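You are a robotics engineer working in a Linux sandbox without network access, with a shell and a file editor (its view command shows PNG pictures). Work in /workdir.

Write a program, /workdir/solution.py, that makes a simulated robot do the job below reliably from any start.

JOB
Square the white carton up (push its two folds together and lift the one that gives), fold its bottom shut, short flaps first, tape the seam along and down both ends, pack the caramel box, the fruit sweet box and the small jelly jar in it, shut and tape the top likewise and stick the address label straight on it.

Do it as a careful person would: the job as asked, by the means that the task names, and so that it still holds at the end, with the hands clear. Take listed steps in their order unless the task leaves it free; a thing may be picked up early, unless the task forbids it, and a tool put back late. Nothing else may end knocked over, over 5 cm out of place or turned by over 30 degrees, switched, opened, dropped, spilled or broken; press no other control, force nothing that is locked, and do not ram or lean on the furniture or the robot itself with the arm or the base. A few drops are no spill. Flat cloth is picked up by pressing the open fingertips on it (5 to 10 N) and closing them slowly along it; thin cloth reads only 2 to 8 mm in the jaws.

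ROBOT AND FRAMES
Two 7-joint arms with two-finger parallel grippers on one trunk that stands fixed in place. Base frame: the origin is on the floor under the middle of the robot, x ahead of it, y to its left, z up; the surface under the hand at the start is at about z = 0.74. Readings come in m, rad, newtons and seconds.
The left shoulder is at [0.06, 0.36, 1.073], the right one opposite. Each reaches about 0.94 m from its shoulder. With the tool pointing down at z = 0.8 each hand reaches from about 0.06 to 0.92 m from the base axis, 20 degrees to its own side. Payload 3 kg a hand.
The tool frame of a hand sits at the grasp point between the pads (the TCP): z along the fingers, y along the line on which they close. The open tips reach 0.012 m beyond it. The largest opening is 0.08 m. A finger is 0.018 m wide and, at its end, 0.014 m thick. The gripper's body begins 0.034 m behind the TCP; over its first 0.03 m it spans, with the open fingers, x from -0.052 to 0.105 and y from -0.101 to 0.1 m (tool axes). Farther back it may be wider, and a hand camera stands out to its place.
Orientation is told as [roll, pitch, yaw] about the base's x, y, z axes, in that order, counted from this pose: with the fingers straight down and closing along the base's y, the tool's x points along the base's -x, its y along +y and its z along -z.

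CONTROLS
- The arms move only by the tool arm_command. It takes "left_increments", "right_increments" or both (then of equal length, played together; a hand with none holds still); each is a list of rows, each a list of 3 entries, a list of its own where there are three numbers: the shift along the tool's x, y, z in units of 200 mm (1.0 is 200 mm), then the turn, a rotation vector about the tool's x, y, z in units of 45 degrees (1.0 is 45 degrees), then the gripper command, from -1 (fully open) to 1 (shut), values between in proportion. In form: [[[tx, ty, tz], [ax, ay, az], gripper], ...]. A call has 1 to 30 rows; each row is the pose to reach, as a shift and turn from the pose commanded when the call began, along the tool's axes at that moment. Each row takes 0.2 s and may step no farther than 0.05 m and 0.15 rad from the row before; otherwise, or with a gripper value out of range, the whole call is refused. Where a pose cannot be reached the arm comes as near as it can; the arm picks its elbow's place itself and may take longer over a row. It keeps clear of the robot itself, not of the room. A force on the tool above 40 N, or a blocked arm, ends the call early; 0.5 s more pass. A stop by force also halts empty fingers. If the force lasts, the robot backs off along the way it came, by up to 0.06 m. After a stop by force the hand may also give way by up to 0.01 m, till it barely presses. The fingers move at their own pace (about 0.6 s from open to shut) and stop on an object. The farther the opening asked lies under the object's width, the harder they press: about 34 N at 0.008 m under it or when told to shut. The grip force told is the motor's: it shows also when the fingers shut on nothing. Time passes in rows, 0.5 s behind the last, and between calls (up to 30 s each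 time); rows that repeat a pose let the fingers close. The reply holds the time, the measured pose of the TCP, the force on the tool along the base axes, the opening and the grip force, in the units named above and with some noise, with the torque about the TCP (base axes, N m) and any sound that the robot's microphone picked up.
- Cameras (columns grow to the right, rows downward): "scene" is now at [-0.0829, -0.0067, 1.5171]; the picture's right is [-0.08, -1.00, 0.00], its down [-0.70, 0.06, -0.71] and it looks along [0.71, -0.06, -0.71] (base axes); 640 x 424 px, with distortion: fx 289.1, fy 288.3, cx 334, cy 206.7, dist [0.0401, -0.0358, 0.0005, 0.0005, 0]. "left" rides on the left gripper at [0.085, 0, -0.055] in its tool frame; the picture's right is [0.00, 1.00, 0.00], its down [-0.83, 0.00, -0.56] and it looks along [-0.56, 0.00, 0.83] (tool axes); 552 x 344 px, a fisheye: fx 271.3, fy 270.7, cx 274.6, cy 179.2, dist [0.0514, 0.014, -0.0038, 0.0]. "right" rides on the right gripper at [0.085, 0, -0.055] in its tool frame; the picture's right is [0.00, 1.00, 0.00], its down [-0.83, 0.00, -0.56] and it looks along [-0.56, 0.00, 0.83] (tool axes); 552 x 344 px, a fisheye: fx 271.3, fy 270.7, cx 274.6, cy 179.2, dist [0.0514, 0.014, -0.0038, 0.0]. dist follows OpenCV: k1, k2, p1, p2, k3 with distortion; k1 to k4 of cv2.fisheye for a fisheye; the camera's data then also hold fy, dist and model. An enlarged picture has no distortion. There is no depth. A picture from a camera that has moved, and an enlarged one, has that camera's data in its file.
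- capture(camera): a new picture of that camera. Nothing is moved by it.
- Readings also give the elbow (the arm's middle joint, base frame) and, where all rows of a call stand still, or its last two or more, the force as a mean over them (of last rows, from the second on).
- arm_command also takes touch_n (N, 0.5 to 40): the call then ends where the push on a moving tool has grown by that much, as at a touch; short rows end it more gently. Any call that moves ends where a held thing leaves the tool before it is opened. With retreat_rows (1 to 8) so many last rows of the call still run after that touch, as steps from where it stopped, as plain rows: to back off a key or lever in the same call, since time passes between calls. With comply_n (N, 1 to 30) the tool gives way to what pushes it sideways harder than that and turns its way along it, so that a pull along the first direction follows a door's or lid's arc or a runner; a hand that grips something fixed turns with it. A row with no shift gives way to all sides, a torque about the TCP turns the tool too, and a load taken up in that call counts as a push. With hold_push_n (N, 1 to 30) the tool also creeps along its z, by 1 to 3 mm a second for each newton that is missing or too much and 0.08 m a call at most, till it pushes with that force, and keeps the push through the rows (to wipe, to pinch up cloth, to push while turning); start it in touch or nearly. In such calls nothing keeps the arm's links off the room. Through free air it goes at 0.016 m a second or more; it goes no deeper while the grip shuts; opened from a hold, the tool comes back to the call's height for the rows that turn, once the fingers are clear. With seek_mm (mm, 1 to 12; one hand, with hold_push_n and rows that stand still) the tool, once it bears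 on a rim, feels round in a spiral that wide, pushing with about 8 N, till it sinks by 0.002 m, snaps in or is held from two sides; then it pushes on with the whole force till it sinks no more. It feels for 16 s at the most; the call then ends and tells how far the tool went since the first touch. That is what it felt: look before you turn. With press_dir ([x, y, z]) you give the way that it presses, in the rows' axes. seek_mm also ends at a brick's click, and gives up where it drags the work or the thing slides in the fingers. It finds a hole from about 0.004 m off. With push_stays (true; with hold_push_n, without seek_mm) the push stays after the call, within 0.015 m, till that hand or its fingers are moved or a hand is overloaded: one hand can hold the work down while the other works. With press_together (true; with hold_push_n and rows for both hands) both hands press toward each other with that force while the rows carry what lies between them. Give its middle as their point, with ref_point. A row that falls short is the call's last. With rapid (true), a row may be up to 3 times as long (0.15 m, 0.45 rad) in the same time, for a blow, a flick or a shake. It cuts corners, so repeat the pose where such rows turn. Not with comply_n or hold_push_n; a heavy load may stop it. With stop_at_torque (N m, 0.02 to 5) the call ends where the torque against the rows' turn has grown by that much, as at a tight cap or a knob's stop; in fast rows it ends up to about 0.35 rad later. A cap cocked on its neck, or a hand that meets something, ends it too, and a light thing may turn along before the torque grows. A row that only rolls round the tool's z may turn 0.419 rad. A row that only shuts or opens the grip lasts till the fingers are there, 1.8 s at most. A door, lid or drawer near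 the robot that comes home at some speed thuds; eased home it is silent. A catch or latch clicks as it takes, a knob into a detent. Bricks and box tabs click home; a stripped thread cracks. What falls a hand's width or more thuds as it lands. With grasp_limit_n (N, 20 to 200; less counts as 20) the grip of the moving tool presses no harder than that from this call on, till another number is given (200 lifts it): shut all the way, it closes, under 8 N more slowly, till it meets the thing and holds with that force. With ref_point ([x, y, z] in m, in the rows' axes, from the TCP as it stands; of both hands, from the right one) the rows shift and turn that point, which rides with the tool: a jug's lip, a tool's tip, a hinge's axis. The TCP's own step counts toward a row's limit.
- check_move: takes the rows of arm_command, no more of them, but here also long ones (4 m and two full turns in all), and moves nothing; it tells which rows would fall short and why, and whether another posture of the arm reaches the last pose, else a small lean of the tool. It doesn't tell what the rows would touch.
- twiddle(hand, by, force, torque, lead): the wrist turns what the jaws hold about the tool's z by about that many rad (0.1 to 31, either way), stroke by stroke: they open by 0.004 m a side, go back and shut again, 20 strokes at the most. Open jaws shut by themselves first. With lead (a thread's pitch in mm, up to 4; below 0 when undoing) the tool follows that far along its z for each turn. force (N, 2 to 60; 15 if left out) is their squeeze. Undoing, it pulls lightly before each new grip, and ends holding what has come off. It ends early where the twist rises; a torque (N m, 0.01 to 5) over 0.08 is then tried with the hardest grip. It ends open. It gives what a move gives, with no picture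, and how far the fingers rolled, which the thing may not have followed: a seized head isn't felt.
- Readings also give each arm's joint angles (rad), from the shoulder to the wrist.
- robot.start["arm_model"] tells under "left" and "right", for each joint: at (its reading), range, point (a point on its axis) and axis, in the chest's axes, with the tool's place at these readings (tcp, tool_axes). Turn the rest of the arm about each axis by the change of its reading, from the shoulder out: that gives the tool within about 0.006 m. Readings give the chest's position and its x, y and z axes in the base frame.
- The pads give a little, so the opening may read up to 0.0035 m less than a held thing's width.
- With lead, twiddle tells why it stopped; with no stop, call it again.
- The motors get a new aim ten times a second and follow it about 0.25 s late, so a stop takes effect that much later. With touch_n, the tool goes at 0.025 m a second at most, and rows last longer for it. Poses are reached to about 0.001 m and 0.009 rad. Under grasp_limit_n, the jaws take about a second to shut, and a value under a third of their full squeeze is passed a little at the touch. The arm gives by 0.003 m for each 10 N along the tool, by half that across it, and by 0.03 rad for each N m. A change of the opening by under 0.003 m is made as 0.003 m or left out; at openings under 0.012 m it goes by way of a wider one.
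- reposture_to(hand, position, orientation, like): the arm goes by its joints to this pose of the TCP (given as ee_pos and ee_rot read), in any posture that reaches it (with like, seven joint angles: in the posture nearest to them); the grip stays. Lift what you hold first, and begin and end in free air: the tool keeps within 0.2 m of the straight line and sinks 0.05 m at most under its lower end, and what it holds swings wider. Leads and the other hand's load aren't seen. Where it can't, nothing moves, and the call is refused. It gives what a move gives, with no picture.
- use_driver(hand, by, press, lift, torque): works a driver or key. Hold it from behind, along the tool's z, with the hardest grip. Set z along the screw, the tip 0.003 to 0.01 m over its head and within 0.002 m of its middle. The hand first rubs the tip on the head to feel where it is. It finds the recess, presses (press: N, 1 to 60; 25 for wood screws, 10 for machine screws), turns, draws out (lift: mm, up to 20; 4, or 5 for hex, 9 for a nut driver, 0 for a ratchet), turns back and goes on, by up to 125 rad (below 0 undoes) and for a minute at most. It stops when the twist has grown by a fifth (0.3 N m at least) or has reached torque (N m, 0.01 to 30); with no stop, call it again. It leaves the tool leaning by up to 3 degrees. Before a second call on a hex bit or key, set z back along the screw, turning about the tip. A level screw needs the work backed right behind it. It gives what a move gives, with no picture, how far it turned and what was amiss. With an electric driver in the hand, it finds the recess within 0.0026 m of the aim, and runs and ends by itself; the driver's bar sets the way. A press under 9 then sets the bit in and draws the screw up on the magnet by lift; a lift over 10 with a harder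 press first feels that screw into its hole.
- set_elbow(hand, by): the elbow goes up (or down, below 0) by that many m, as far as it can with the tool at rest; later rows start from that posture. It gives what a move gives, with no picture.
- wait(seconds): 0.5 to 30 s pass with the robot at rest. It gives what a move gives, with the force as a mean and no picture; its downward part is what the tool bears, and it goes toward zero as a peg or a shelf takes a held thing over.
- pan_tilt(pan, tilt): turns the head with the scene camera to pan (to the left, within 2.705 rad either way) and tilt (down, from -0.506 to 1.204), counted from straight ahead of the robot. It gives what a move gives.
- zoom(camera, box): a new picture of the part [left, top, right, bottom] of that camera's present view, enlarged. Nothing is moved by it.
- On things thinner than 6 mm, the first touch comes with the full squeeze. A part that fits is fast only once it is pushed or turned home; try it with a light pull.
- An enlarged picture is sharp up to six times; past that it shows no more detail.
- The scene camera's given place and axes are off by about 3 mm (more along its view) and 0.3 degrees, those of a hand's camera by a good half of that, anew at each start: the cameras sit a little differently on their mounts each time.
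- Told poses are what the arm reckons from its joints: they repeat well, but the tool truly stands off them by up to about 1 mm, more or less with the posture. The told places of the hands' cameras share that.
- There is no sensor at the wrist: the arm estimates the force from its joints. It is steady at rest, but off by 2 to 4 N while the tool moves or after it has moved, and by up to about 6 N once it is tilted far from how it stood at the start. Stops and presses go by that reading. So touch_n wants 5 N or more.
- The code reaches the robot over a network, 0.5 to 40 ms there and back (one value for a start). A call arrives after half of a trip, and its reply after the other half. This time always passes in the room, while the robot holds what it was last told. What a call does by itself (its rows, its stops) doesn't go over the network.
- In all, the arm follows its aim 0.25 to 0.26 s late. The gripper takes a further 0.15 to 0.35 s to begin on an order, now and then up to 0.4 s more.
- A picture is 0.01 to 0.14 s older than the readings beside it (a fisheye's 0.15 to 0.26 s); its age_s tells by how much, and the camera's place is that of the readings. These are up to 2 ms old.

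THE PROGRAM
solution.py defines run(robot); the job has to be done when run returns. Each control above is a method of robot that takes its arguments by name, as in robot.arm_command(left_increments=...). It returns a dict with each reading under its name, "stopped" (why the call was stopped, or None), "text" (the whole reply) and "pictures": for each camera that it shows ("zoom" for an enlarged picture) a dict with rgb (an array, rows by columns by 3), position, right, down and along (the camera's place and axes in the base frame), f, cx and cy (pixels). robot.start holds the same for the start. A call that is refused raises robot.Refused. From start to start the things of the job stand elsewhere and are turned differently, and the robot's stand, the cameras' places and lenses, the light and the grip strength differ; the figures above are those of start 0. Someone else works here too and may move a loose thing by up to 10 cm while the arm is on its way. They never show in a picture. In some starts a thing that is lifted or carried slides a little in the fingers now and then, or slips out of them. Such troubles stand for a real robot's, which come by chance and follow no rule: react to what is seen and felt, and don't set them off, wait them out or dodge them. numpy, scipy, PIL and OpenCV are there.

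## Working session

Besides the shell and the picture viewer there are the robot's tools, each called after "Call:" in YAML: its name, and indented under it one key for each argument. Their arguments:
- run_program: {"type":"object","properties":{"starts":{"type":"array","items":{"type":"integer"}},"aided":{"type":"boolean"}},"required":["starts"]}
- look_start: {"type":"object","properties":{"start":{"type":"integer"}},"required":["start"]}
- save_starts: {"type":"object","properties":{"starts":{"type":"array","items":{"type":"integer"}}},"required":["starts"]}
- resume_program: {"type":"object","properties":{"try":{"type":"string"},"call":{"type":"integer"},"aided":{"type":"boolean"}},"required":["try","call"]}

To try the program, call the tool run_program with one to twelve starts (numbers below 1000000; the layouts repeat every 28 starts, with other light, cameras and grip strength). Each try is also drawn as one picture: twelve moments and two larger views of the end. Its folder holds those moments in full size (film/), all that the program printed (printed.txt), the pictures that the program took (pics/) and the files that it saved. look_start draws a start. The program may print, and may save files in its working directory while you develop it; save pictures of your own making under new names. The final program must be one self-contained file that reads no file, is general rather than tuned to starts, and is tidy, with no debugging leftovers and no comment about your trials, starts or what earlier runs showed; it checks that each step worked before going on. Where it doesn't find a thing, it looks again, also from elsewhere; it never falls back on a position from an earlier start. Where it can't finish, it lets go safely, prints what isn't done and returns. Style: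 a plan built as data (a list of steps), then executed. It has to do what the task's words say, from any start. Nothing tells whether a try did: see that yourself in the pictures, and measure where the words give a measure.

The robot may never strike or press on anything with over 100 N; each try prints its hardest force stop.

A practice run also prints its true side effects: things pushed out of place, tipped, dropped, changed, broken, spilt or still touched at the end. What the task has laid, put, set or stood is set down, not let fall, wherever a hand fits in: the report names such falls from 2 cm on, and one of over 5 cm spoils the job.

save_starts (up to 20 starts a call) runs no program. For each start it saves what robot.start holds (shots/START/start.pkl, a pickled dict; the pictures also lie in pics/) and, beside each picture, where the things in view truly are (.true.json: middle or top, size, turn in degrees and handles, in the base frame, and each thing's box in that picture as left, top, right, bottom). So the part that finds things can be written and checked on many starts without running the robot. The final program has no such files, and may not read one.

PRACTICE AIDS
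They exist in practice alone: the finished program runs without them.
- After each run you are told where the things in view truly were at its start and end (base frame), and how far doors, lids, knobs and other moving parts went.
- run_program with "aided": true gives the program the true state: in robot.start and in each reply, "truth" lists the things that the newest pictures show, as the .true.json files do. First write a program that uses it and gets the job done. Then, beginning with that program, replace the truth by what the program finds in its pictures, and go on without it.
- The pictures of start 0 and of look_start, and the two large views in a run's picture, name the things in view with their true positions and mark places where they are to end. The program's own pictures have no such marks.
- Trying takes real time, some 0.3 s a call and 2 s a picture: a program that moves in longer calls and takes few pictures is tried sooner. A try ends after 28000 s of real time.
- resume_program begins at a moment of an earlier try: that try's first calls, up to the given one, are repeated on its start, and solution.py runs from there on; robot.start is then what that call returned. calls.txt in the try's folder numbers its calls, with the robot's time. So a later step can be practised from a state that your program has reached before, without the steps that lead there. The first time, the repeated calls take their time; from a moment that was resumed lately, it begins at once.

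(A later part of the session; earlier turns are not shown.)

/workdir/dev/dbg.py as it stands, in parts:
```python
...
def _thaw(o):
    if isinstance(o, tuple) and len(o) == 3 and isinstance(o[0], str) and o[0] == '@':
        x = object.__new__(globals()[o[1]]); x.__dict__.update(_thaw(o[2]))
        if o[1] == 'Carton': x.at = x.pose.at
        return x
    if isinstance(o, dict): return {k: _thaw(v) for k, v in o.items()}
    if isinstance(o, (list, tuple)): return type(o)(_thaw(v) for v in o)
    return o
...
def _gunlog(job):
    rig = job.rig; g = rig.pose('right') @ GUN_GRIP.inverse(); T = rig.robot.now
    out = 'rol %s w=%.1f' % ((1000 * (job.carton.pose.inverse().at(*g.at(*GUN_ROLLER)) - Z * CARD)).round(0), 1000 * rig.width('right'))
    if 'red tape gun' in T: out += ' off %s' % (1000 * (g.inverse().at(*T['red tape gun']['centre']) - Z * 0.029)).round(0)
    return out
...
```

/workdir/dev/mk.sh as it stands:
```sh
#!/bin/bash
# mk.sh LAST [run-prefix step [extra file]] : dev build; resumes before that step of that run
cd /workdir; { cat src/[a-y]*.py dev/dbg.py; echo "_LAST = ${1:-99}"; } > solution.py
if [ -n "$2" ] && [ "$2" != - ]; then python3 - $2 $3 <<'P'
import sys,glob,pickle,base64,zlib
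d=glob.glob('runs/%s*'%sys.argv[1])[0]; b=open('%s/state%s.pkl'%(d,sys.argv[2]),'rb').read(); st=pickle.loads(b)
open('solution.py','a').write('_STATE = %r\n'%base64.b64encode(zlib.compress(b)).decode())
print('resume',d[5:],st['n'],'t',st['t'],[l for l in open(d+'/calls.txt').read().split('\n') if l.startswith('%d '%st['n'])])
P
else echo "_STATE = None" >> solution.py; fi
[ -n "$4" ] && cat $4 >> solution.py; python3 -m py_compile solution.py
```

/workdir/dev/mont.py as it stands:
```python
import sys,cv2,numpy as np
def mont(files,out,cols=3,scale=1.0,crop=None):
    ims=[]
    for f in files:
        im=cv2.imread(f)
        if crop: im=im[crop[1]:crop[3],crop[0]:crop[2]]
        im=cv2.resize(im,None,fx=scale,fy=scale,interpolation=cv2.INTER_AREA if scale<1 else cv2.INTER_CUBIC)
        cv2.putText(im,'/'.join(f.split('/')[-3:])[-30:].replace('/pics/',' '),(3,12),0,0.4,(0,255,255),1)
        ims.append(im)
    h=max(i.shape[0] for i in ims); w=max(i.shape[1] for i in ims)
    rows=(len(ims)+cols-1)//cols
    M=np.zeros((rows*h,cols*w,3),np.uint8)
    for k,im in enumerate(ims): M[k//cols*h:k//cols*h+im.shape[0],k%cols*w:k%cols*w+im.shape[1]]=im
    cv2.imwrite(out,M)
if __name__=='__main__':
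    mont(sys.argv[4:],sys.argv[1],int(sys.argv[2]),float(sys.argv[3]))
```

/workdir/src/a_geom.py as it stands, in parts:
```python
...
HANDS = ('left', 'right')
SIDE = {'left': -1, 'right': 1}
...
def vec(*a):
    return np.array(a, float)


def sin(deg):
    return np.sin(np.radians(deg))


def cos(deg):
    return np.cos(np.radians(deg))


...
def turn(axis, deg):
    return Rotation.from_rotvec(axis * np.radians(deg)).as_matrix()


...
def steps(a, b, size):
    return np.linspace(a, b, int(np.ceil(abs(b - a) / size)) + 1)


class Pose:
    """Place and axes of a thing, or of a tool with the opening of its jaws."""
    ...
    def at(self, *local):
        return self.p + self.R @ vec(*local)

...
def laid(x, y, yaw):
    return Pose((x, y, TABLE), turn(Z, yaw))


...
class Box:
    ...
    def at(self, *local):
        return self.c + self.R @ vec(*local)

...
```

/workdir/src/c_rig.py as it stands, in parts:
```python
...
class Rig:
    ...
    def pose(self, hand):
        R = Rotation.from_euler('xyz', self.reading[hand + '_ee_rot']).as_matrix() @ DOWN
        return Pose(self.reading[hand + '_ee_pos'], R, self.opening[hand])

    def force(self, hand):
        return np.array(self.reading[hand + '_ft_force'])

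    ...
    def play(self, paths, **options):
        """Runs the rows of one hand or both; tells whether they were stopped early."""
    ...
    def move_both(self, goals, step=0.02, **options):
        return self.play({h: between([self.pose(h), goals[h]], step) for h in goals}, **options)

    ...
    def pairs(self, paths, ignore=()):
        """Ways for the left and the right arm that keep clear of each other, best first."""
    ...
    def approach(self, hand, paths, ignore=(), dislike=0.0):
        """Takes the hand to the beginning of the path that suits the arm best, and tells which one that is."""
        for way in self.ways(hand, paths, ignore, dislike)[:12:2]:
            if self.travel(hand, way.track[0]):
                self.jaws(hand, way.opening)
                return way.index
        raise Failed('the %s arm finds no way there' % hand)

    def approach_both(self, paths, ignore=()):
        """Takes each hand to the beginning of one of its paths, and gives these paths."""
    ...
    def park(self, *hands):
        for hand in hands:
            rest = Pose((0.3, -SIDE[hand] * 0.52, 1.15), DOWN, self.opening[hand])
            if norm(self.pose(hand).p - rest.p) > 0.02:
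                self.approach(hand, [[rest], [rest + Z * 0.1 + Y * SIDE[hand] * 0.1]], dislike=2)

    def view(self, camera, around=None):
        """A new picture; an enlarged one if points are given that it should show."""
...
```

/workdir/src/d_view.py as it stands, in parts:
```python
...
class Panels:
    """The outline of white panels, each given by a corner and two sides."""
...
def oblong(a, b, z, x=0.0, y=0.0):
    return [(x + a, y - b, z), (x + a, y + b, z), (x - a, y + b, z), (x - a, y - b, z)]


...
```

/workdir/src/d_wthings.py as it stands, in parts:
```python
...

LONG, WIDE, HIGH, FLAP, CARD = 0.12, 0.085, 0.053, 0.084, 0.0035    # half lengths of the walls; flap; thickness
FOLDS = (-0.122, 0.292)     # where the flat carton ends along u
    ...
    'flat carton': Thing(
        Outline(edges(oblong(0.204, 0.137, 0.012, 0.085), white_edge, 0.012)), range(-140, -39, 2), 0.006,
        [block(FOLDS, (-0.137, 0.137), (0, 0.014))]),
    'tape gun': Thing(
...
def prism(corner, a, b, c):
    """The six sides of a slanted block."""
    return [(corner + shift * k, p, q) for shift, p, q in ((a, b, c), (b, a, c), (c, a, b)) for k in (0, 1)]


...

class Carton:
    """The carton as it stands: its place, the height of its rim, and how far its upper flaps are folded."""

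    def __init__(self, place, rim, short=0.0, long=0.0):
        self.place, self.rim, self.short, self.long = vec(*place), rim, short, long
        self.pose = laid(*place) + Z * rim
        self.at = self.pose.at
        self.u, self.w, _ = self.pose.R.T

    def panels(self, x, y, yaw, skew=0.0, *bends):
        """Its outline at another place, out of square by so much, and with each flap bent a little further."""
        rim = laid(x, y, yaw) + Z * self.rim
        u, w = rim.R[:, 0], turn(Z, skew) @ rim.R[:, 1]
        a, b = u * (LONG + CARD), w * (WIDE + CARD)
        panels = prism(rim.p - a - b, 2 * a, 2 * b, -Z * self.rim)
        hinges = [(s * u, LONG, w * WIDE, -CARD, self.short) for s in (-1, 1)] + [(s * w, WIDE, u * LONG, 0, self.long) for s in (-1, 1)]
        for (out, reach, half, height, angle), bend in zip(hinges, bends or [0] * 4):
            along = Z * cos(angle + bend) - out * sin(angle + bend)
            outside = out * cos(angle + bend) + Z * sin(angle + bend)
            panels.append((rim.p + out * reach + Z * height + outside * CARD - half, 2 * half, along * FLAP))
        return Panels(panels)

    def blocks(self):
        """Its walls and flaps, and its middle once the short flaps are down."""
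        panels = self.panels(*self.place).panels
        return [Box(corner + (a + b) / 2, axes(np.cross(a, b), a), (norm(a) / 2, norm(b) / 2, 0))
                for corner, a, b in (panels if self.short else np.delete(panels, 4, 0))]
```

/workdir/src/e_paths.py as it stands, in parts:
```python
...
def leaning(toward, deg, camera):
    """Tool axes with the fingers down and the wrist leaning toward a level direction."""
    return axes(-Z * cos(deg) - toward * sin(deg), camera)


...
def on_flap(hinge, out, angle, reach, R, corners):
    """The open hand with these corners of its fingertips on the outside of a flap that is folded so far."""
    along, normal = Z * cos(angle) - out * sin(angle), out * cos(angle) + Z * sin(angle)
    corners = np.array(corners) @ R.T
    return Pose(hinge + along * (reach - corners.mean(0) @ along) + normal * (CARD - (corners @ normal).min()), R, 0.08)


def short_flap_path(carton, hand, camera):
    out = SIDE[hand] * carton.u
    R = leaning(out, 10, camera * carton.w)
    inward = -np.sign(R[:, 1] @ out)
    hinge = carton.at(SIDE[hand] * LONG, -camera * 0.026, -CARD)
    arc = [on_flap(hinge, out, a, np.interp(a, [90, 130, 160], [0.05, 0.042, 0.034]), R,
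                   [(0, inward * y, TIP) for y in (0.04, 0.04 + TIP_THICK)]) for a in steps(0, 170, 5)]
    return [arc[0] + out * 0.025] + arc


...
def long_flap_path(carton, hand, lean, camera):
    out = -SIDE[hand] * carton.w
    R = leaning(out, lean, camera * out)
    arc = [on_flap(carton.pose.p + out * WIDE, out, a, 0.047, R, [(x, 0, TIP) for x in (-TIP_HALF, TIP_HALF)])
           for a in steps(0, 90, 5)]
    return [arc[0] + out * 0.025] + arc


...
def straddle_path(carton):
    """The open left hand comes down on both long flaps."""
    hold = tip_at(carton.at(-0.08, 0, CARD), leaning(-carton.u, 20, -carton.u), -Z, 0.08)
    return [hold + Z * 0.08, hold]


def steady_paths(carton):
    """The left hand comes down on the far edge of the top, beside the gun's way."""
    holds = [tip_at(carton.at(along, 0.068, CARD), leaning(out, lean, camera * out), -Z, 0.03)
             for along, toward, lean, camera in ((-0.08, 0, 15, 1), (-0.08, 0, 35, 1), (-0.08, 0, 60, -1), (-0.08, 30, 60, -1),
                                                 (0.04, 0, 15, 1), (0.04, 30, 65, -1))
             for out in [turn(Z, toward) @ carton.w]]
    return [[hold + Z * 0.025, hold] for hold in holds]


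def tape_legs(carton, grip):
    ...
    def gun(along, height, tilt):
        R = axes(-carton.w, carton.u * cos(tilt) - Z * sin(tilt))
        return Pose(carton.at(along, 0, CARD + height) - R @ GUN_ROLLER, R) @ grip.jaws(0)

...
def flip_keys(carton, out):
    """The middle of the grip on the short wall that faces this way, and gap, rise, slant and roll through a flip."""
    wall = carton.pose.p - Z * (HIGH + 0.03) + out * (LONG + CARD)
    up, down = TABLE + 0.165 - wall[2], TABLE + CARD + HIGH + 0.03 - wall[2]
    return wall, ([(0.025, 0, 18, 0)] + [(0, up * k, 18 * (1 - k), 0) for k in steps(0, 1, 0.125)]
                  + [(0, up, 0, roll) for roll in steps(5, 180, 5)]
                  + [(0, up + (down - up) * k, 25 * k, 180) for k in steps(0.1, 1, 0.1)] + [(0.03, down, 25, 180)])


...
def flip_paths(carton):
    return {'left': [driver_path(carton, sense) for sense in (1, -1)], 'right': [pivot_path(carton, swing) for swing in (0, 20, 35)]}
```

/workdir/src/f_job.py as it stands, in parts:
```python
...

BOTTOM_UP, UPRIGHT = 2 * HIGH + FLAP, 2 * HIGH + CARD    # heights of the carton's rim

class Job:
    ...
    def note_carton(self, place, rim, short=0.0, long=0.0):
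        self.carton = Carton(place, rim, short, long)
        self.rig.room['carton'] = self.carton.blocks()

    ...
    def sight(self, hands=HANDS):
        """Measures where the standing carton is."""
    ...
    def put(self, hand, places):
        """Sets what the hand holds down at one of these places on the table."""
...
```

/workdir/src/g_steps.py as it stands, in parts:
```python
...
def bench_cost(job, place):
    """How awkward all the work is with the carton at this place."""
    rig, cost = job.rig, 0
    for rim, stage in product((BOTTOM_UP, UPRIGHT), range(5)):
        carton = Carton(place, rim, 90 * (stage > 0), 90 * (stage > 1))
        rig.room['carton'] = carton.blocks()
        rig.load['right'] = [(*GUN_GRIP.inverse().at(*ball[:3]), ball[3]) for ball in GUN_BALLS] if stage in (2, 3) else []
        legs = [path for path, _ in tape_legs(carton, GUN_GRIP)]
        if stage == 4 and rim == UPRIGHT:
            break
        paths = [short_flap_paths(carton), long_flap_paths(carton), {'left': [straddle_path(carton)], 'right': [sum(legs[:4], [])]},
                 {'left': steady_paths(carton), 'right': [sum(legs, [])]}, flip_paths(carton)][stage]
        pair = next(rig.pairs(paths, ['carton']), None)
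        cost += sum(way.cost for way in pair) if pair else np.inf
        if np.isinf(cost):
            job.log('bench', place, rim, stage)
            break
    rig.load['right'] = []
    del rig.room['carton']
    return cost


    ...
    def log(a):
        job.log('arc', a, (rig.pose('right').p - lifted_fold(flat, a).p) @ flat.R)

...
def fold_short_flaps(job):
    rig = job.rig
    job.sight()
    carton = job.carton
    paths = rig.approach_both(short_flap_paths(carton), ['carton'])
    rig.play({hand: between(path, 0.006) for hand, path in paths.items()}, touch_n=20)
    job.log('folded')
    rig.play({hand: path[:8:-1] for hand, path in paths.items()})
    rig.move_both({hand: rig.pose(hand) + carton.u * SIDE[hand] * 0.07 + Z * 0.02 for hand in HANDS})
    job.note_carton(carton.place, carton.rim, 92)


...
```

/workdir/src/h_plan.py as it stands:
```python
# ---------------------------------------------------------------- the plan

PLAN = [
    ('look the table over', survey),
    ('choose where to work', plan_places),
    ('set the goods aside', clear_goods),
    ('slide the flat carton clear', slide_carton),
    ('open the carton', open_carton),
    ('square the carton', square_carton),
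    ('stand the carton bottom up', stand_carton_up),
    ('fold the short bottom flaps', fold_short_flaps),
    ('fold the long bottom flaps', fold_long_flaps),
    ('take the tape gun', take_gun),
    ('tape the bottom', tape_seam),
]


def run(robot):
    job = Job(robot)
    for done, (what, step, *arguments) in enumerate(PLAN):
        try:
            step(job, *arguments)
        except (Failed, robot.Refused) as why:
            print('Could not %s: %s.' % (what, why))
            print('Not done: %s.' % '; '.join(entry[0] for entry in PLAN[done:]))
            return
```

Call:
resume_program:
  try: "043_start0"
  call: 161
  aided: true

```text
start 0: the program ran to its end; ended at 470 s after 74 calls; force stops 0; side effects: gift gun is still touched; picture: runs/044_start0/film.png
truly, at the start (base frame, m): white carton middle [0.647, 0.03, 0.742], turned -77.0 degrees; caramel box middle [0.574, 0.294, 0.757], turned -132.0 degrees; white carton inside top [0.601, 0.019, 0.828], turned -77.0 degrees; fruit sweet box middle [0.681, 0.316, 0.755], turned -108.0 degrees; small jelly jar middle [0.833, 0.338, 0.769], turned -159.0 degrees; address label middle [0.706, -0.485, 0.815], turned -97.0 degrees; white carton back bottom flap middle [0.59, -0.157, 0.752], turned to 0.0 degrees (shut 90.0, open 0.0); white carton back wall middle [0.684, -0.136, 0.752], turned to 178.0 degrees (shut 90.0, open 0.0); red tape gun middle [0.697, -0.328, 0.769], turned 4.0 degrees; white carton back top flap middle [0.778, -0.115, 0.752], turned to 0.0 degrees (shut 90.0, open 0.0); white carton front bottom flap middle [0.553, 0.009, 0.742], turned to 0.0 degrees (shut 90.0, open 0.0); white carton left bottom flap middle [0.549, 0.044, 0.749],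 turned to 0.0 degrees (shut 90.0, open 0.0); white carton left wall middle [0.639, 0.064, 0.749], turned to 2.0 degrees (shut 90.0, open 0.0); white carton front top flap middle [0.741, 0.051, 0.742], turned to 0.0 degrees (shut 90.0, open 0.0); white carton left top flap middle [0.729, 0.084, 0.749], turned to 0.0 degrees (shut 90.0, open 0.0); label feeder middle [0.732, -0.488, 0.777], turned -97.0 degrees
truly, at the end (base frame, m): white carton middle [0.52, 0.001, 0.879], turned -52.0 degrees; caramel box middle [0.586, 0.481, 0.757], turned -180.0 degrees; white carton inside top [0.588, 0.055, 0.926], turned -52.0 degrees; fruit sweet box middle [0.733, 0.558, 0.755], turned -134.0 degrees; address label middle [0.706, -0.485, 0.815], turned -97.0 degrees; red tape gun middle [0.469, 0.207, 1.025], turned -53.0 degrees; white carton left bottom flap middle [0.54, 0.115, 0.927], turned to 91.0 degrees (shut 90.0, open 0.0); white carton back bottom flap middle [0.625, 0.079, 0.932], turned to 90.3 degrees (shut 90.0, open 0.0); white carton left wall middle [0.514, 0.149, 0.879], turned to 88.8 degrees (shut 90.0, open 0.0); white carton back wall middle [0.659, 0.106, 0.879], turned to 91.2 degrees (shut 90.0, open 0.0); white carton front bottom flap middle [0.554, 0.028, 0.932], turned to 90.3 degrees (shut 90.0, open 0.0); white carton right bottom flap middle [0.639, -0.008, 0.928], turned to 90.2 degrees (shut 90.0, open 0.0); white carton left top flap middle [0.514, 0.149, 0.787], turned to 0.0 degrees (shut 90.0, open 0.0); white carton right wall middle [0.665, -0.042, 0.879], turned to 88.8 degrees (shut 90.0, open 0.0); white carton front top flap middle [0.521, 0.001, 0.783], turned to 0.6 degrees (shut 90.0, open 0.0)
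truly, parts that move: white carton back bottom flap turns from 90 (shut) to 0 (open) degrees: 0 at the start, -2.7 to 90.3 on the way, 90.3 at the end; white carton back wall turns from 90 (shut) to 0 (open) degrees: 178 at the start, 45 to 178 on the way, 91.2 at the end; white carton back top flap turns from 90 (shut) to 0 (open) degrees: 0 at the start, -0.4 to 1.2 on the way, 1.2 at the end; white carton front bottom flap turns from 90 (shut) to 0 (open) degrees: 0 at the start, 0 to 90.3 on the way, 90.3 at the end; white carton left bottom flap turns from 90 (shut) to 0 (open) degrees: 0 at the start, 0 to 169.8 on the way, 91 at the end; white carton left wall turns from 90 (shut) to 0 (open) degrees: 2 at the start, 2 to 135 on the way, 88.8 at the end; white carton front top flap turns from 90 (shut) to 0 (open) degrees: 0 at the start, 0 to 2 on the way, 0.6 at the end; white carton left top flap turns from 90 (shut) to 0 (open) degrees: 0 at the start, 0 to 0 on the way, 0 at the end
0
#197 held rol [163. -1. -55.] w=22.1 off [-1. -1. -1.] F [-3. 0. 12.] [ 2. 2. -6.] bb=89 fb=89 lb=91 rb=90 th=88.8 c=[0.588 0.053 0.879] yaw=-51.8 tilt=0.1
#198 leg 0 rol [137. 1. -55.] w=22.1 off [-1. -0. 0.] F [-3. -1. 18.] [ 5. 3. -5.] bb=90 fb=90 lb=91 rb=90 th=88.8 c=[0.588 0.053 0.879] yaw=-51.8 tilt=0.0
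#199 sunk -0.002 rol [137. 1. -56.] w=22.1 off [-1. -1. -1.] F [-3. -1. 17.] [ 7. 2. -5.] bb=90 fb=90 lb=91 rb=90 th=88.8 c=[0.588 0.053 0.879] yaw=-51.8 tilt=0.0
#200 leg 1 rol [134. -1. -8.] w=22.1 off [-2. -0. -0.] F [-6. -1. 18.] [ 9. 1. -9.] bb=90 fb=90 lb=91 rb=90 th=88.7 c=[0.589 0.054 0.879] yaw=-51.7 tilt=0.2
#201 leg 2 rol [113. 0. 14.] w=22.1 off [-1. -1. -1.] F [-4. -0. 18.] [ 1. 3. -6.] bb=90 fb=90 lb=91 rb=90 th=88.8 c=[0.589 0.053 0.879] yaw=-51.8 tilt=0.0
#202 sunk 0.0037 rol [112. 1. 11.] w=22.1 off [-2. -1. -1.] F [-4. -0. 17.] [ 3. 2. -2.] bb=90 fb=90 lb=91 rb=90 th=88.8 c=[0.589 0.053 0.879] yaw=-51.8 tilt=0.0
#203 leg 3 rol [40. -0. 10.] w=22.1 off [-1. -2. -0.] F [-4. -1. 17.] [-0. -1. -0.] bb=90 fb=90 lb=91 rb=90 th=88.8 c=[0.589 0.053 0.879] yaw=-51.8 tilt=0.0
#209 steady 3 F [ 0. -2. 20.] [ 1. 1. -4.] bb=90 fb=90 lb=91 rb=90 th=88.8 c=[0.589 0.053 0.879] yaw=-51.8 tilt=0.0
#212 sunk 0.0002 rol [40. -1. 10.] w=22.1 off [-1. -2. -1.] F [ 0. -2. 20.] [ 2. 1. -2.] bb=90 fb=90 lb=91 rb=90 th=88.8 c=[0.589 0.053 0.879] yaw=-51.8 tilt=0.0
#216 leg 4 rol [-110. -1. 4.] w=22.8 off [-3. 1. 0.] F [ 0. -1. 20.] [3. 3. 1.] bb=90 fb=90 lb=91 rb=90 th=88.8 c=[0.59 0.054 0.879] yaw=-51.8 tilt=0.0
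#220 leg 5 rol [-136. 1. -6.] w=22.1 off [-2. -1. -0.] F [ 0. -1. 20.] [ 2. 2. -5.] bb=90 fb=90 lb=91 rb=90 th=88.8 c=[0.59 0.054 0.879] yaw=-51.7 tilt=0.0
#221 sunk 0.0079 rol [-131. -1. -9.] w=22.1 off [-1. -2. -0.] F [ 0. -1. 20.] [-3. 2. -6.] bb=90 fb=90 lb=91 rb=90 th=88.8 c=[0.59 0.054 0.879] yaw=-51.7 tilt=0.0
#222 leg 6 rol [-123. 1. -55.] w=23.3 off [-1. -4. 0.] F [ 0. -1. 20.] [-5. 2. -5.] bb=90 fb=90 lb=91 rb=90 th=88.8 c=[0.59 0.054 0.879] yaw=-51.7 tilt=0.0
#226 sunk 0.0105 rol [-123. 1. -55.] w=23.3 off [-1. -4. 0.] F [ 0. -1. 20.] [-5. 2. -5.] bb=90 fb=90 lb=91 th=88.8 c=[0.59 0.054 0.879] yaw=-51.7 tilt=0.1
#227 leg 7 rol [-129. -0. -48.] w=23.3 off [-0. -4. -0.] F [ 0. -1. 20.] [-2. 3. -4.] bb=90 fb=90 lb=91 th=88.8 c=[0.589 0.054 0.879] yaw=-51.7 tilt=0.1
#231 leg 8 rol [-164. -0. -55.] w=22.1 off [-1. -1. -0.] F [ 1. -1. 20.] [ 3. 2. -4.] bb=90 fb=90 lb=91 rb=90 th=88.8 c=[0.589 0.054 0.879] yaw=-51.7 tilt=0.0
END #235 real 170
```

```bash
cd /workdir; head -8 runs/044_start0/printed.txt | cut -c1-150; python3 dev/mont.py view/m.png 3 0.85 $(ls runs/044*/pics/*.png | grep -v scene | tail -9)
```

```text
== 9 take the tape gun #162 t=342 real 0
#162 berth [-0.01 0.02 0. ] F [-2. -2. -0.] [ 0. 1. -2.] bb=44 fb=44 lb=91 rb=88 ft=2 th=88.7 c=[0.588 0.053 0.879] yaw=-51.8 tilt=0.1
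  find tape gun [ 0.695 -0.327  4.782] 0.55 0.91 ERR -2,1/0.8
  find tape gun [ 0.693 -0.305  3.918] 0.59 0.91 ERR -1,2/-0.1
  find tape gun [ 0.696 -0.306  3.582] 0.87 0.93 ERR 2,1/-0.4
== 10 tape the bottom #187 t=381 real 35
#189 sight [0.586 0.052] [-52.4 -1.9 -0. -0.7 -4.3 -5.7] 0.90 ERR -2,-1/-0.7 bb=44 fb=44 lb=91 rb=88 th=88.7 c=[0.588 0.053 0.879] yaw=-51.7 tilt=0.0
#197 held rol [163. -1. -55.] w=22.1 off [-1. -1. -1.] F [-3. 0. 12.] [ 2. 2. -6.] bb=89 fb=89 lb=91 rb=90 th=88.8 c=[0.588 0.053 0.879] yaw=-51.8 til
```

View /workdir/view/m.png

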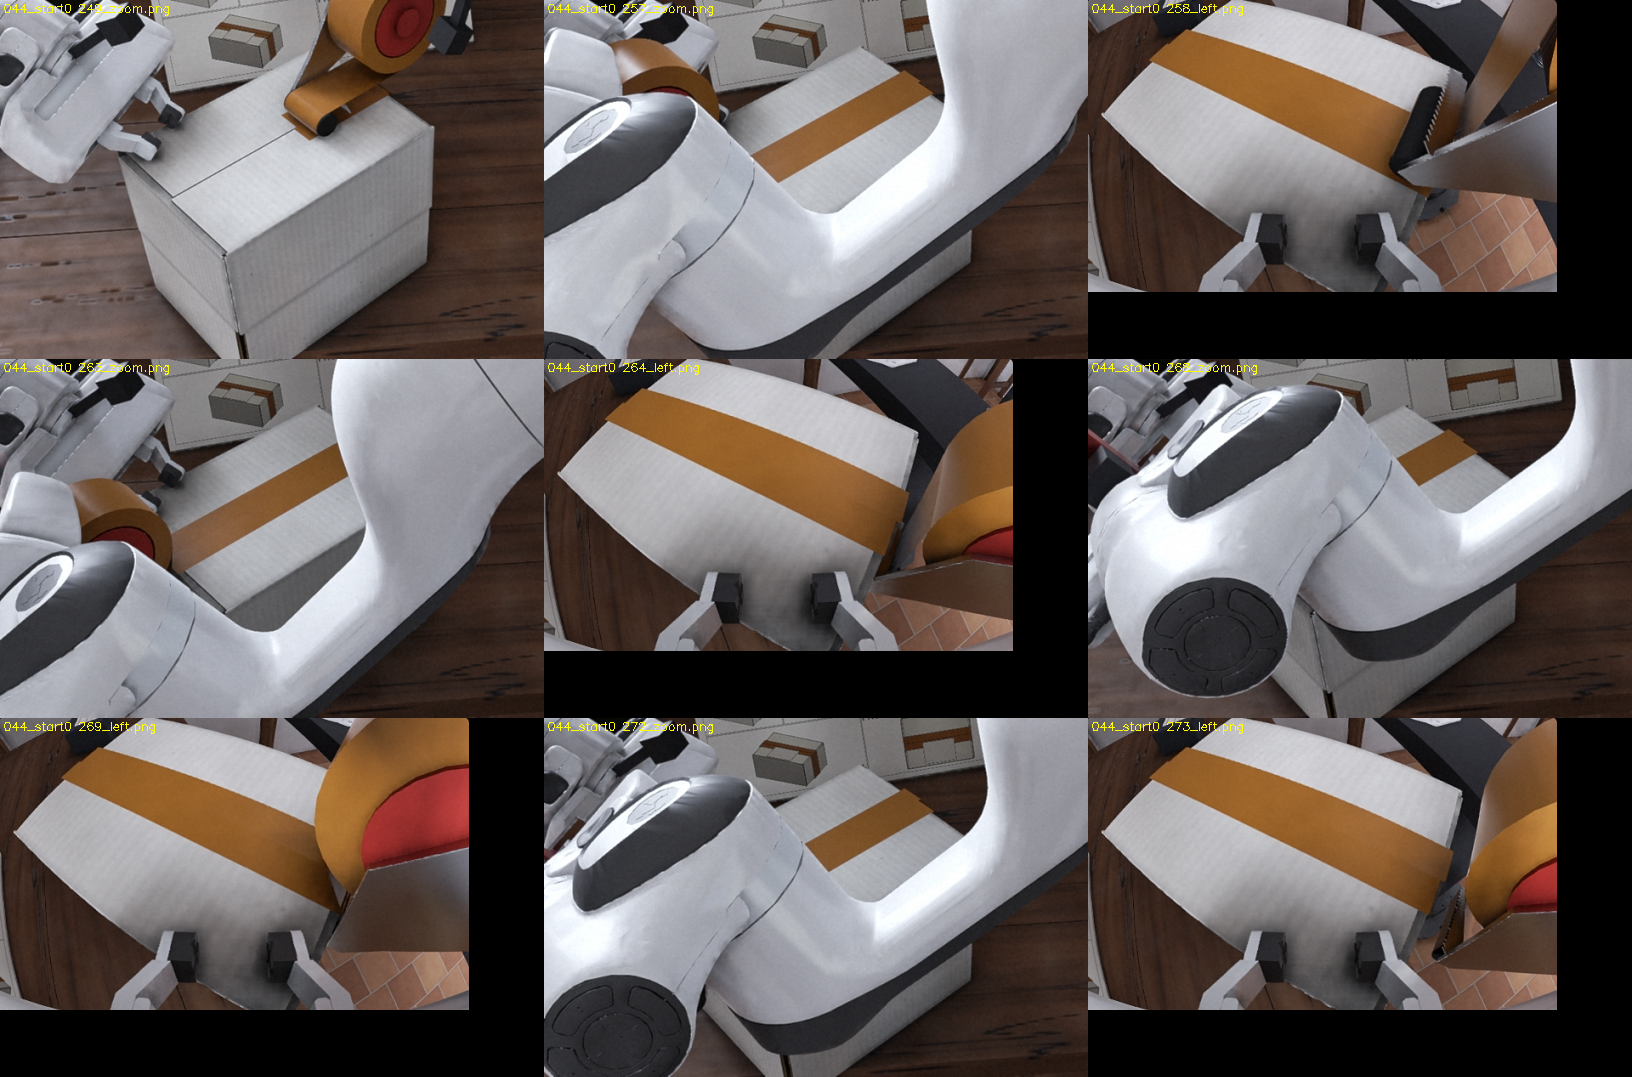

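```bash
cd /workdir; python3 - <<'P'
s=open('src/g_steps.py').read()
s=s.rstrip('\n')+'''


def put_gun(job):
    job.rig.park('left')
    job.put('right', [job.places['tape gun']])


def check_tape(job):
    rig, carton = job.rig, job.carton
    for hand in HANDS:
        out = SIDE[hand] * carton.u
        target = carton.at(SIDE[hand] * LONG, 0, 0)
        rig.approach(hand, [[Pose(target + o * 0.12 + Z * 0.12, leaning(o, 12, o), 0.08)] for a in (0, 25, -25, 45, -45) for o in [turn(Z, a) @ out]],
                     dislike=0.1)
        rig.view(hand)


def flip_carton(job):
    rig = job.rig
    job.sight()
    carton = job.carton
    paths = rig.approach_both(flip_paths(carton), ['carton'])
    inward = {hand: -SIDE[hand] * carton.u for hand in HANDS}
    rig.move_both({hand: paths[hand][1] - inward[hand] * 0.003 for hand in HANDS}, 0.006)
    job.log('near')
    for depth in steps(0, 0.008, 0.001):
        rig.move_both({hand: paths[hand][1] + inward[hand] * depth for hand in HANDS}, 0.002)
        job.log('in', depth, [round(1000 * (rig.pose(hand).p - paths[hand][1].p) @ inward[hand], 1) for hand in HANDS])
        if (rig.force('right') - rig.force('left')) @ carton.u > 2 * 13:
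            break
    sunk = {hand: inward[hand] * ((rig.pose(hand).p - paths[hand][1].p) @ inward[hand]) for hand in HANDS}
    for a, b in ((2, 10), (10, 19), (19, 28), (28, 37), (37, 46), (46, 54), (54, 56)):
        rig.play({hand: [pose + sunk[hand] for pose in paths[hand][a:b]] for hand in HANDS})
        job.log('flip', b)
        rig.view('scene')
    rig.move_both({hand: paths[hand][-1] for hand in HANDS}, 0.003)
    job.log('free')
    job.note_carton(carton.place, UPRIGHT)


'''
open('src/g_steps.py','w').write(s)
s=open('src/h_plan.py').read()
s=s.replace("""tape_seam),
]""","""tape_seam),
    ('put the tape gun down', put_gun),
    ('check', check_tape),
    ('turn the carton upright', flip_carton),
]""")
open('src/h_plan.py','w').write(s)
P
dev/mk.sh 13 044 11
```

```text
resume 044_start0 235 t 470.2 ['235 470.2 s arm_command']
```

Call:
resume_program:
  try: "044_start0"
  call: 235
  aided: true

```text
start 0: the program ran to its end; ended at 552 s after 55 calls; force stops 1, the hardest at 43 N; side effects: none; picture: runs/045_start0/film.png
truly, at the start (base frame, m): white carton middle [0.647, 0.03, 0.742], turned -77.0 degrees; caramel box middle [0.574, 0.294, 0.757], turned -132.0 degrees; white carton inside top [0.601, 0.019, 0.828], turned -77.0 degrees; fruit sweet box middle [0.681, 0.316, 0.755], turned -108.0 degrees; small jelly jar middle [0.833, 0.338, 0.769], turned -159.0 degrees; address label middle [0.706, -0.485, 0.815], turned -97.0 degrees; white carton back bottom flap middle [0.59, -0.157, 0.752], turned to 0.0 degrees (shut 90.0, open 0.0); white carton back wall middle [0.684, -0.136, 0.752], turned to 178.0 degrees (shut 90.0, open 0.0); red tape gun middle [0.697, -0.328, 0.769], turned 4.0 degrees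; white carton back top flap middle [0.778, -0.115, 0.752], turned to 0.0 degrees (shut 90.0, open 0.0); white carton front bottom flap middle [0.553, 0.009, 0.742], turned to 0.0 degrees (shut 90.0, open 0.0); white carton left bottom flap middle [0.549, 0.044, 0.749], turned to 0.0 degrees (shut 90.0, open 0.0); white carton left wall middle [0.639, 0.064, 0.749], turned to 2.0 degrees (shut 90.0, open 0.0); white carton front top flap middle [0.741, 0.051, 0.742], turned to 0.0 degrees (shut 90.0, open 0.0); white carton left top flap middle [0.729, 0.084, 0.749], turned to 0.0 degrees (shut 90.0, open 0.0); label feeder middle [0.732, -0.488, 0.777], turned -97.0 degrees
truly, at the end (base frame, m): white carton middle [0.66, 0.106, 0.795], turned -54.0 degrees; caramel box middle [0.586, 0.481, 0.757], turned -180.0 degrees; fruit sweet box middle [0.733, 0.558, 0.755], turned -134.0 degrees; small jelly jar middle [0.785, 0.434, 0.769], turned -159.0 degrees; address label middle [0.706, -0.485, 0.815], turned -97.0 degrees; white carton right wall middle [0.663, -0.045, 0.795], turned to 88.7 degrees (shut 90.0, open 0.0); white carton left wall middle [0.518, 0.151, 0.795], turned to 88.7 degrees (shut 90.0, open 0.0); white carton left top flap middle [0.519, 0.151, 0.887], turned to 1.3 degrees (shut 90.0, open 0.0); white carton right top flap middle [0.663, -0.044, 0.887], turned to 0.7 degrees (shut 90.0, open 0.0); white carton right bottom flap middle [0.637, -0.01, 0.746], turned to 90.0 degrees (shut 90.0, open 0.0); white carton left bottom flap middle [0.545, 0.117, 0.746], turned to 90.0 degrees (shut 90.0, open 0.0); white carton back wall middle [0.522, 0.001, 0.795], turned to 91.3 degrees (shut 90.0, open 0.0); white carton front bottom flap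 middle [0.625, 0.081, 0.742], turned to 90.2 degrees (shut 90.0, open 0.0); white carton front top flap middle [0.659, 0.106, 0.891], turned to 0.6 degrees (shut 90.0, open 0.0); white carton back bottom flap middle [0.557, 0.026, 0.742], turned to 90.2 degrees (shut 90.0, open 0.0); white carton back top flap middle [0.522, 0.001, 0.891], turned to 0.8 degrees (shut 90.0, open 0.0)
truly, parts that move: white carton back bottom flap turns from 90 (shut) to 0 (open) degrees: 0 at the start, 0 to 90.3 on the way, 90.2 at the end; white carton back wall turns from 90 (shut) to 0 (open) degrees: 178 at the start, 91.2 to 178 on the way, 91.3 at the end; white carton back top flap turns from 90 (shut) to 0 (open) degrees: 0 at the start, 0 to 1.1 on the way, 0.8 at the end; white carton front bottom flap turns from 90 (shut) to 0 (open) degrees: 0 at the start, 0 to 90.3 on the way, 90.2 at the end; white carton left bottom flap turns from 90 (shut) to 0 (open) degrees: 0 at the start, 0 to 91.1 on the way, 90 at the end; white carton left wall turns from 90 (shut) to 0 (open) degrees: 2 at the start, 2 to 88.8 on the way, 88.7 at the end; white carton front top flap turns from 90 (shut) to 0 (open) degrees: 0 at the start, 0 to 1.6 on the way, 0.6 at the end; white carton left top flap turns from 90 (shut) to 0 (open) degrees: 0 at the start, 0 to 8.1 on the way, 1.3 at the end
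== 11 put the tape gun down #236 t=471 real 0
== 12 check #250 t=500 real 35
== 13 turn the carton upright #257 t=509 real 45
#261 sight [0.589 0.053] [-52.4 -1.9 -9. -6.3 3.7 -2.2] 0.68 ERR -1,-1/-0.7 bb=90 fb=90 lb=91 rb=90 th=88.8 c=[0.589 0.054 0.879] yaw=-51.7 tilt=0.0
#270 near F [-2. 1. -3.] [ 1. 1. -1.] bb=90 fb=90 lb=91 rb=90 th=88.8 c=[0.589 0.054 0.879] yaw=-51.7 tilt=0.0
#271 in 0.0 [np.float64(-0.1), np.float64(-0.0)] F [-3. 1. -3.] [ 2. 2. -1.] bb=90 fb=90 lb=91 rb=90 th=88.8 c=[0.589 0.054 0.879] yaw=-51.7 tilt=0.0
#272 in 0.001 [np.float64(-0.0), np.float64(0.2)] F [-3. 1. -3.] [ 3. 2. -0.] bb=90 fb=90 lb=91 rb=90 th=88.8 c=[0.589 0.053 0.879] yaw=-51.4 tilt=0.0
#273 in 0.002 [np.float64(0.7), np.float64(0.3)] F [-6. 1. -3.] [ 6. 1. -1.] bb=90 fb=90 lb=91 rb=90 th=88.8 c=[0.588 0.052 0.879] yaw=-51.1 tilt=0.0
#274 in 0.003 [np.float64(1.4), np.float64(-0.2)] F [-9. 0. -3.] [ 8. 1. -1.] bb=90 fb=90 lb=91 rb=90 th=88.8 c=[0.589 0.051 0.879] yaw=-50.9 tilt=0.0
#275 in 0.004 [np.float64(1.5), np.float64(0.2)] F [-16. -0. -3.] [16. 2. -1.] bb=90 fb=90 lb=91 rb=90 th=88.8 c=[0.589 0.051 0.879] yaw=-51.0 tilt=0.1
#276 flip 10 F [-16. -1. -5.] [17. 0. -2.] bb=90 fb=90 lb=91 rb=90 th=88.8 c=[0.589 0.05 0.933] yaw=-51.2 tilt=1.1
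#278 flip 19 F [-17. -4. -4.] [17. 1. -2.] bb=90 fb=90 lb=90 rb=90 th=88.8 c=[0.607 0.065 0.926] yaw=-51.3 tilt=44.9
#280 flip 28 F [-17. -2. -3.] [20. 2. -1.] bb=90 fb=90 lb=90 rb=90 th=88.7 c=[0.614 0.071 0.905] yaw=-52.1 tilt=1.4
#282 flip 37 F [-18. -1. -3.] [18. 3. -2.] bb=90 fb=90 lb=90 rb=90 th=88.7 c=[0.608 0.067 0.883] yaw=-52.6 tilt=44.7
#284 flip 46 F [-17. -1. -3.] [18. 3. -1.] bb=90 fb=90 lb=90 rb=90 th=88.7 c=[0.589 0.052 0.871] yaw=-53.8 tilt=1.0
#286 flip 54 F [-16. 0. 1.] [14. 1. 1.] bb=90 fb=90 lb=90 rb=90 lt=8 th=88.7 c=[0.592 0.054 0.795] yaw=-53.8 tilt=0.0
  STOP #288 stopped in row 2 (right hand): the force on the tool passed its limit at 43 N (the readings are from after the stop); the commanded pose is now the measured one
#288 flip 56 F [-4. -2. -1.] [4. 2. 0.] bb=90 fb=90 lb=90 rb=90 th=88.7 c=[0.588 0.051 0.795] yaw=-53.5 tilt=0.0
#290 free F [ 0. -1. -3.] [ 1. 1. -1.] bb=90 fb=90 lb=90 rb=90 th=88.7 c=[0.591 0.053 0.795] yaw=-53.6 tilt=0.0
END #290 real 100
```

```bash
cd /workdir; python3 dev/mont.py view/m.png 3 0.8 $(ls runs/045*/pics/*.png | grep -v 000_ | sed -n '1p;2p;5p;7p;9p;10p')
```

```text
(no output)
```

View /workdir/view/m.png

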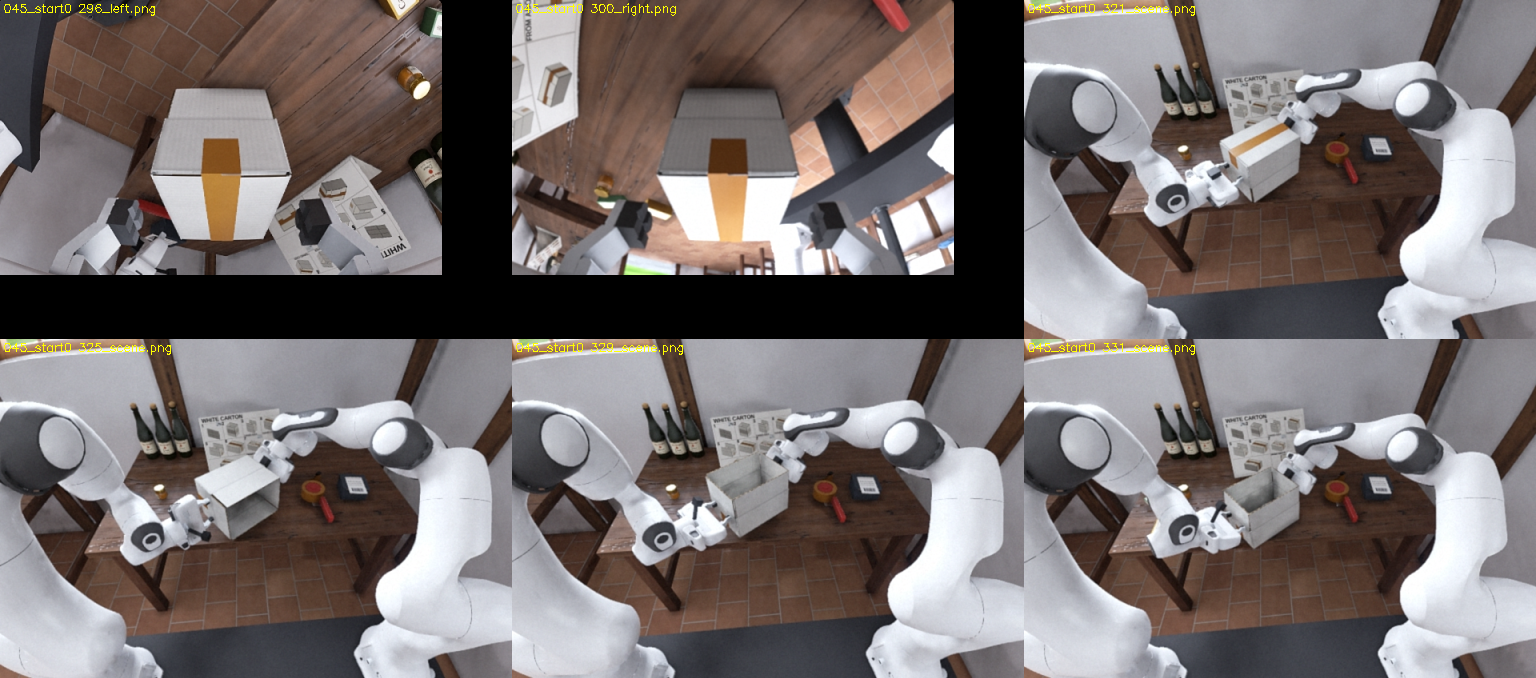

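```bash
cd /workdir; python3 - <<'P'
import re
def sub(f,*pairs):
    s=open(f).read()
    for a,b in zip(pairs[::2],pairs[1::2]):
        assert a in s,(f,a)
        s=s.replace(a,b)
    open(f,'w').write(s)
open('dev/ed.py','w').write('''def sub(f,*pairs):
    f='/workdir/'+f; s=open(f).read()
    for a,b in zip(pairs[::2],pairs[1::2]):
        assert a in s,(f,a)
        s=s.replace(a,b)
    open(f,'w').write(s)
def cut(f,a,b,new):
    f='/workdir/'+f; s=open(f).read(); i=s.index(a); j=s.index(b,i+1) if b else len(s)
    open(f,'w').write(s[:i]+new+s[j:])
''')
exec(open('dev/ed.py').read())
cut('src/d_wthings.py','class Carton:','    def blocks','''class Carton:
    """The carton as it stands: its place, its height when shut, and how far its upper flaps are folded."""

    def __init__(self, place, height, short=0.0, long=0.0):
        self.place, self.height, self.short, self.long = vec(*place), height, short, long
        self.pose = laid(*place) + Z * height
        self.at = self.pose.at
        self.u, self.w, _ = self.pose.R.T

    def panels(self, x, y, yaw, skew=0.0, *bends):
        """Its outline at another place, out of square by so much, and with each flap bent a little further."""
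        top = laid(x, y, yaw) + Z * self.height
        u, w = top.R[:, 0], turn(Z, skew) @ top.R[:, 1]
        a, b = u * (LONG + CARD), w * (WIDE + CARD)
        panels = prism(top.p - a - b - Z * CARD / 2, 2 * a, 2 * b, Z * (CARD - self.height))
        hinges = [(s * u, LONG, w * WIDE, 1.5, self.short) for s in (-1, 1)] + [(s * w, WIDE, u * LONG, 0.5, self.long) for s in (-1, 1)]
        for (out, reach, half, layers, angle), bend in zip(hinges, bends or [0] * 4):
            along = Z * cos(angle + bend) - out * sin(angle + bend)
            outside = out * cos(angle + bend) + Z * sin(angle + bend)
            panels.append((top.p + out * reach + (out / 2 + outside / 2 - Z * layers) * CARD - half, 2 * half, along * FLAP))
        return Panels(panels)

''')
sub('src/d_wthings.py','0.053, 0.084, 0.0035','0.053, 0.086, 0.0035','oblong(0.204, 0.137, 0.012, 0.085)','oblong(0.205, 0.138, 0.012, 0.085)','(-0.137, 0.137)','(-0.139, 0.139)')
sub('src/f_job.py',"BOTTOM_UP, UPRIGHT = 2 * HIGH + FLAP, 2 * HIGH + CARD    # heights of the carton's rim","BOTTOM_UP, UPRIGHT = 2 * HIGH + FLAP + CARD / 2, 2 * HIGH + CARD    # heights of the carton",'carton.rim','carton.height','place, rim,','place, height,')
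sub('src/g_steps.py','carton.rim','carton.height','rim','height')
sub('src/e_paths.py','normal * (CARD - (corners','normal * (CARD / 2 - (corners','carton.at(SIDE[hand] * LONG, -camera * 0.026, -CARD)','carton.at(SIDE[hand] * (LONG + CARD / 2), -camera * 0.026, -1.5 * CARD)',
 'carton.pose.p + out * WIDE, out','carton.at(0, 0, -CARD / 2) + out * (WIDE + CARD / 2), out','for a in steps(0, 90, 5)]','for a in steps(0, 92, 5)]',
 'carton.at(-0.08, 0, CARD)','carton.at(-0.08, 0, 0)','carton.at(along, 0.068, CARD)','carton.at(along, 0.068, 0)','carton.at(along, 0, CARD + height)','carton.at(along, 0, height)',
 'wall = carton.pose.p - Z * (HIGH + 0.03)','wall = carton.pose.p - Z * (CARD / 2 + HIGH + 0.025)','TABLE + CARD + HIGH + 0.03','TABLE + CARD / 2 + HIGH + 0.025','TABLE + 0.165','TABLE + 0.17')
cut('src/g_steps.py',"    for depth in steps(0, 0.008","    rig.move_both({hand: paths[hand][-1]","""    squeeze = dict(hold_push_n=14, press_together=True)
    rig.move_both({hand: paths[hand][1] + inward[hand] * 0.001 for hand in HANDS}, 0.002)
    rig.play({hand: [rig.pose(hand)] * 8 for hand in HANDS}, **squeeze)
    for a, b in ((2, 6), (6, 10), (10, 28), (28, 46), (46, 48), (48, 50), (50, 52), (52, 54), (54, 56)):
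        sunk = {hand: inward[hand] * ((rig.pose(hand).p - paths[hand][a - 1].p) @ inward[hand]) for hand in HANDS}
        job.log('flip', a, vec(*(sunk[h] @ inward[h] for h in HANDS)), vec(*((rig.pose(h).p - paths[h][a - 1].p)[2] for h in HANDS)))
        rig.play({hand: [pose + sunk[hand] for pose in paths[hand][a:b]] for hand in HANDS}, **squeeze)
    job.log('down')
""")
sub('dev/dbg.py',"if o[1] == 'Carton': x.at = x.pose.at","if o[1] == 'Carton': x = Carton(x.place, BOTTOM_UP if x.pose.p[2] > 0.9 else UPRIGHT, x.short, x.long)"," - Z * CARD)).round(0)",")).round(0)")
P
dev/mk.sh 13 045 13
```

```text
resume 045_start0 257 t 509.2 ['257 509.2 s capture']
```

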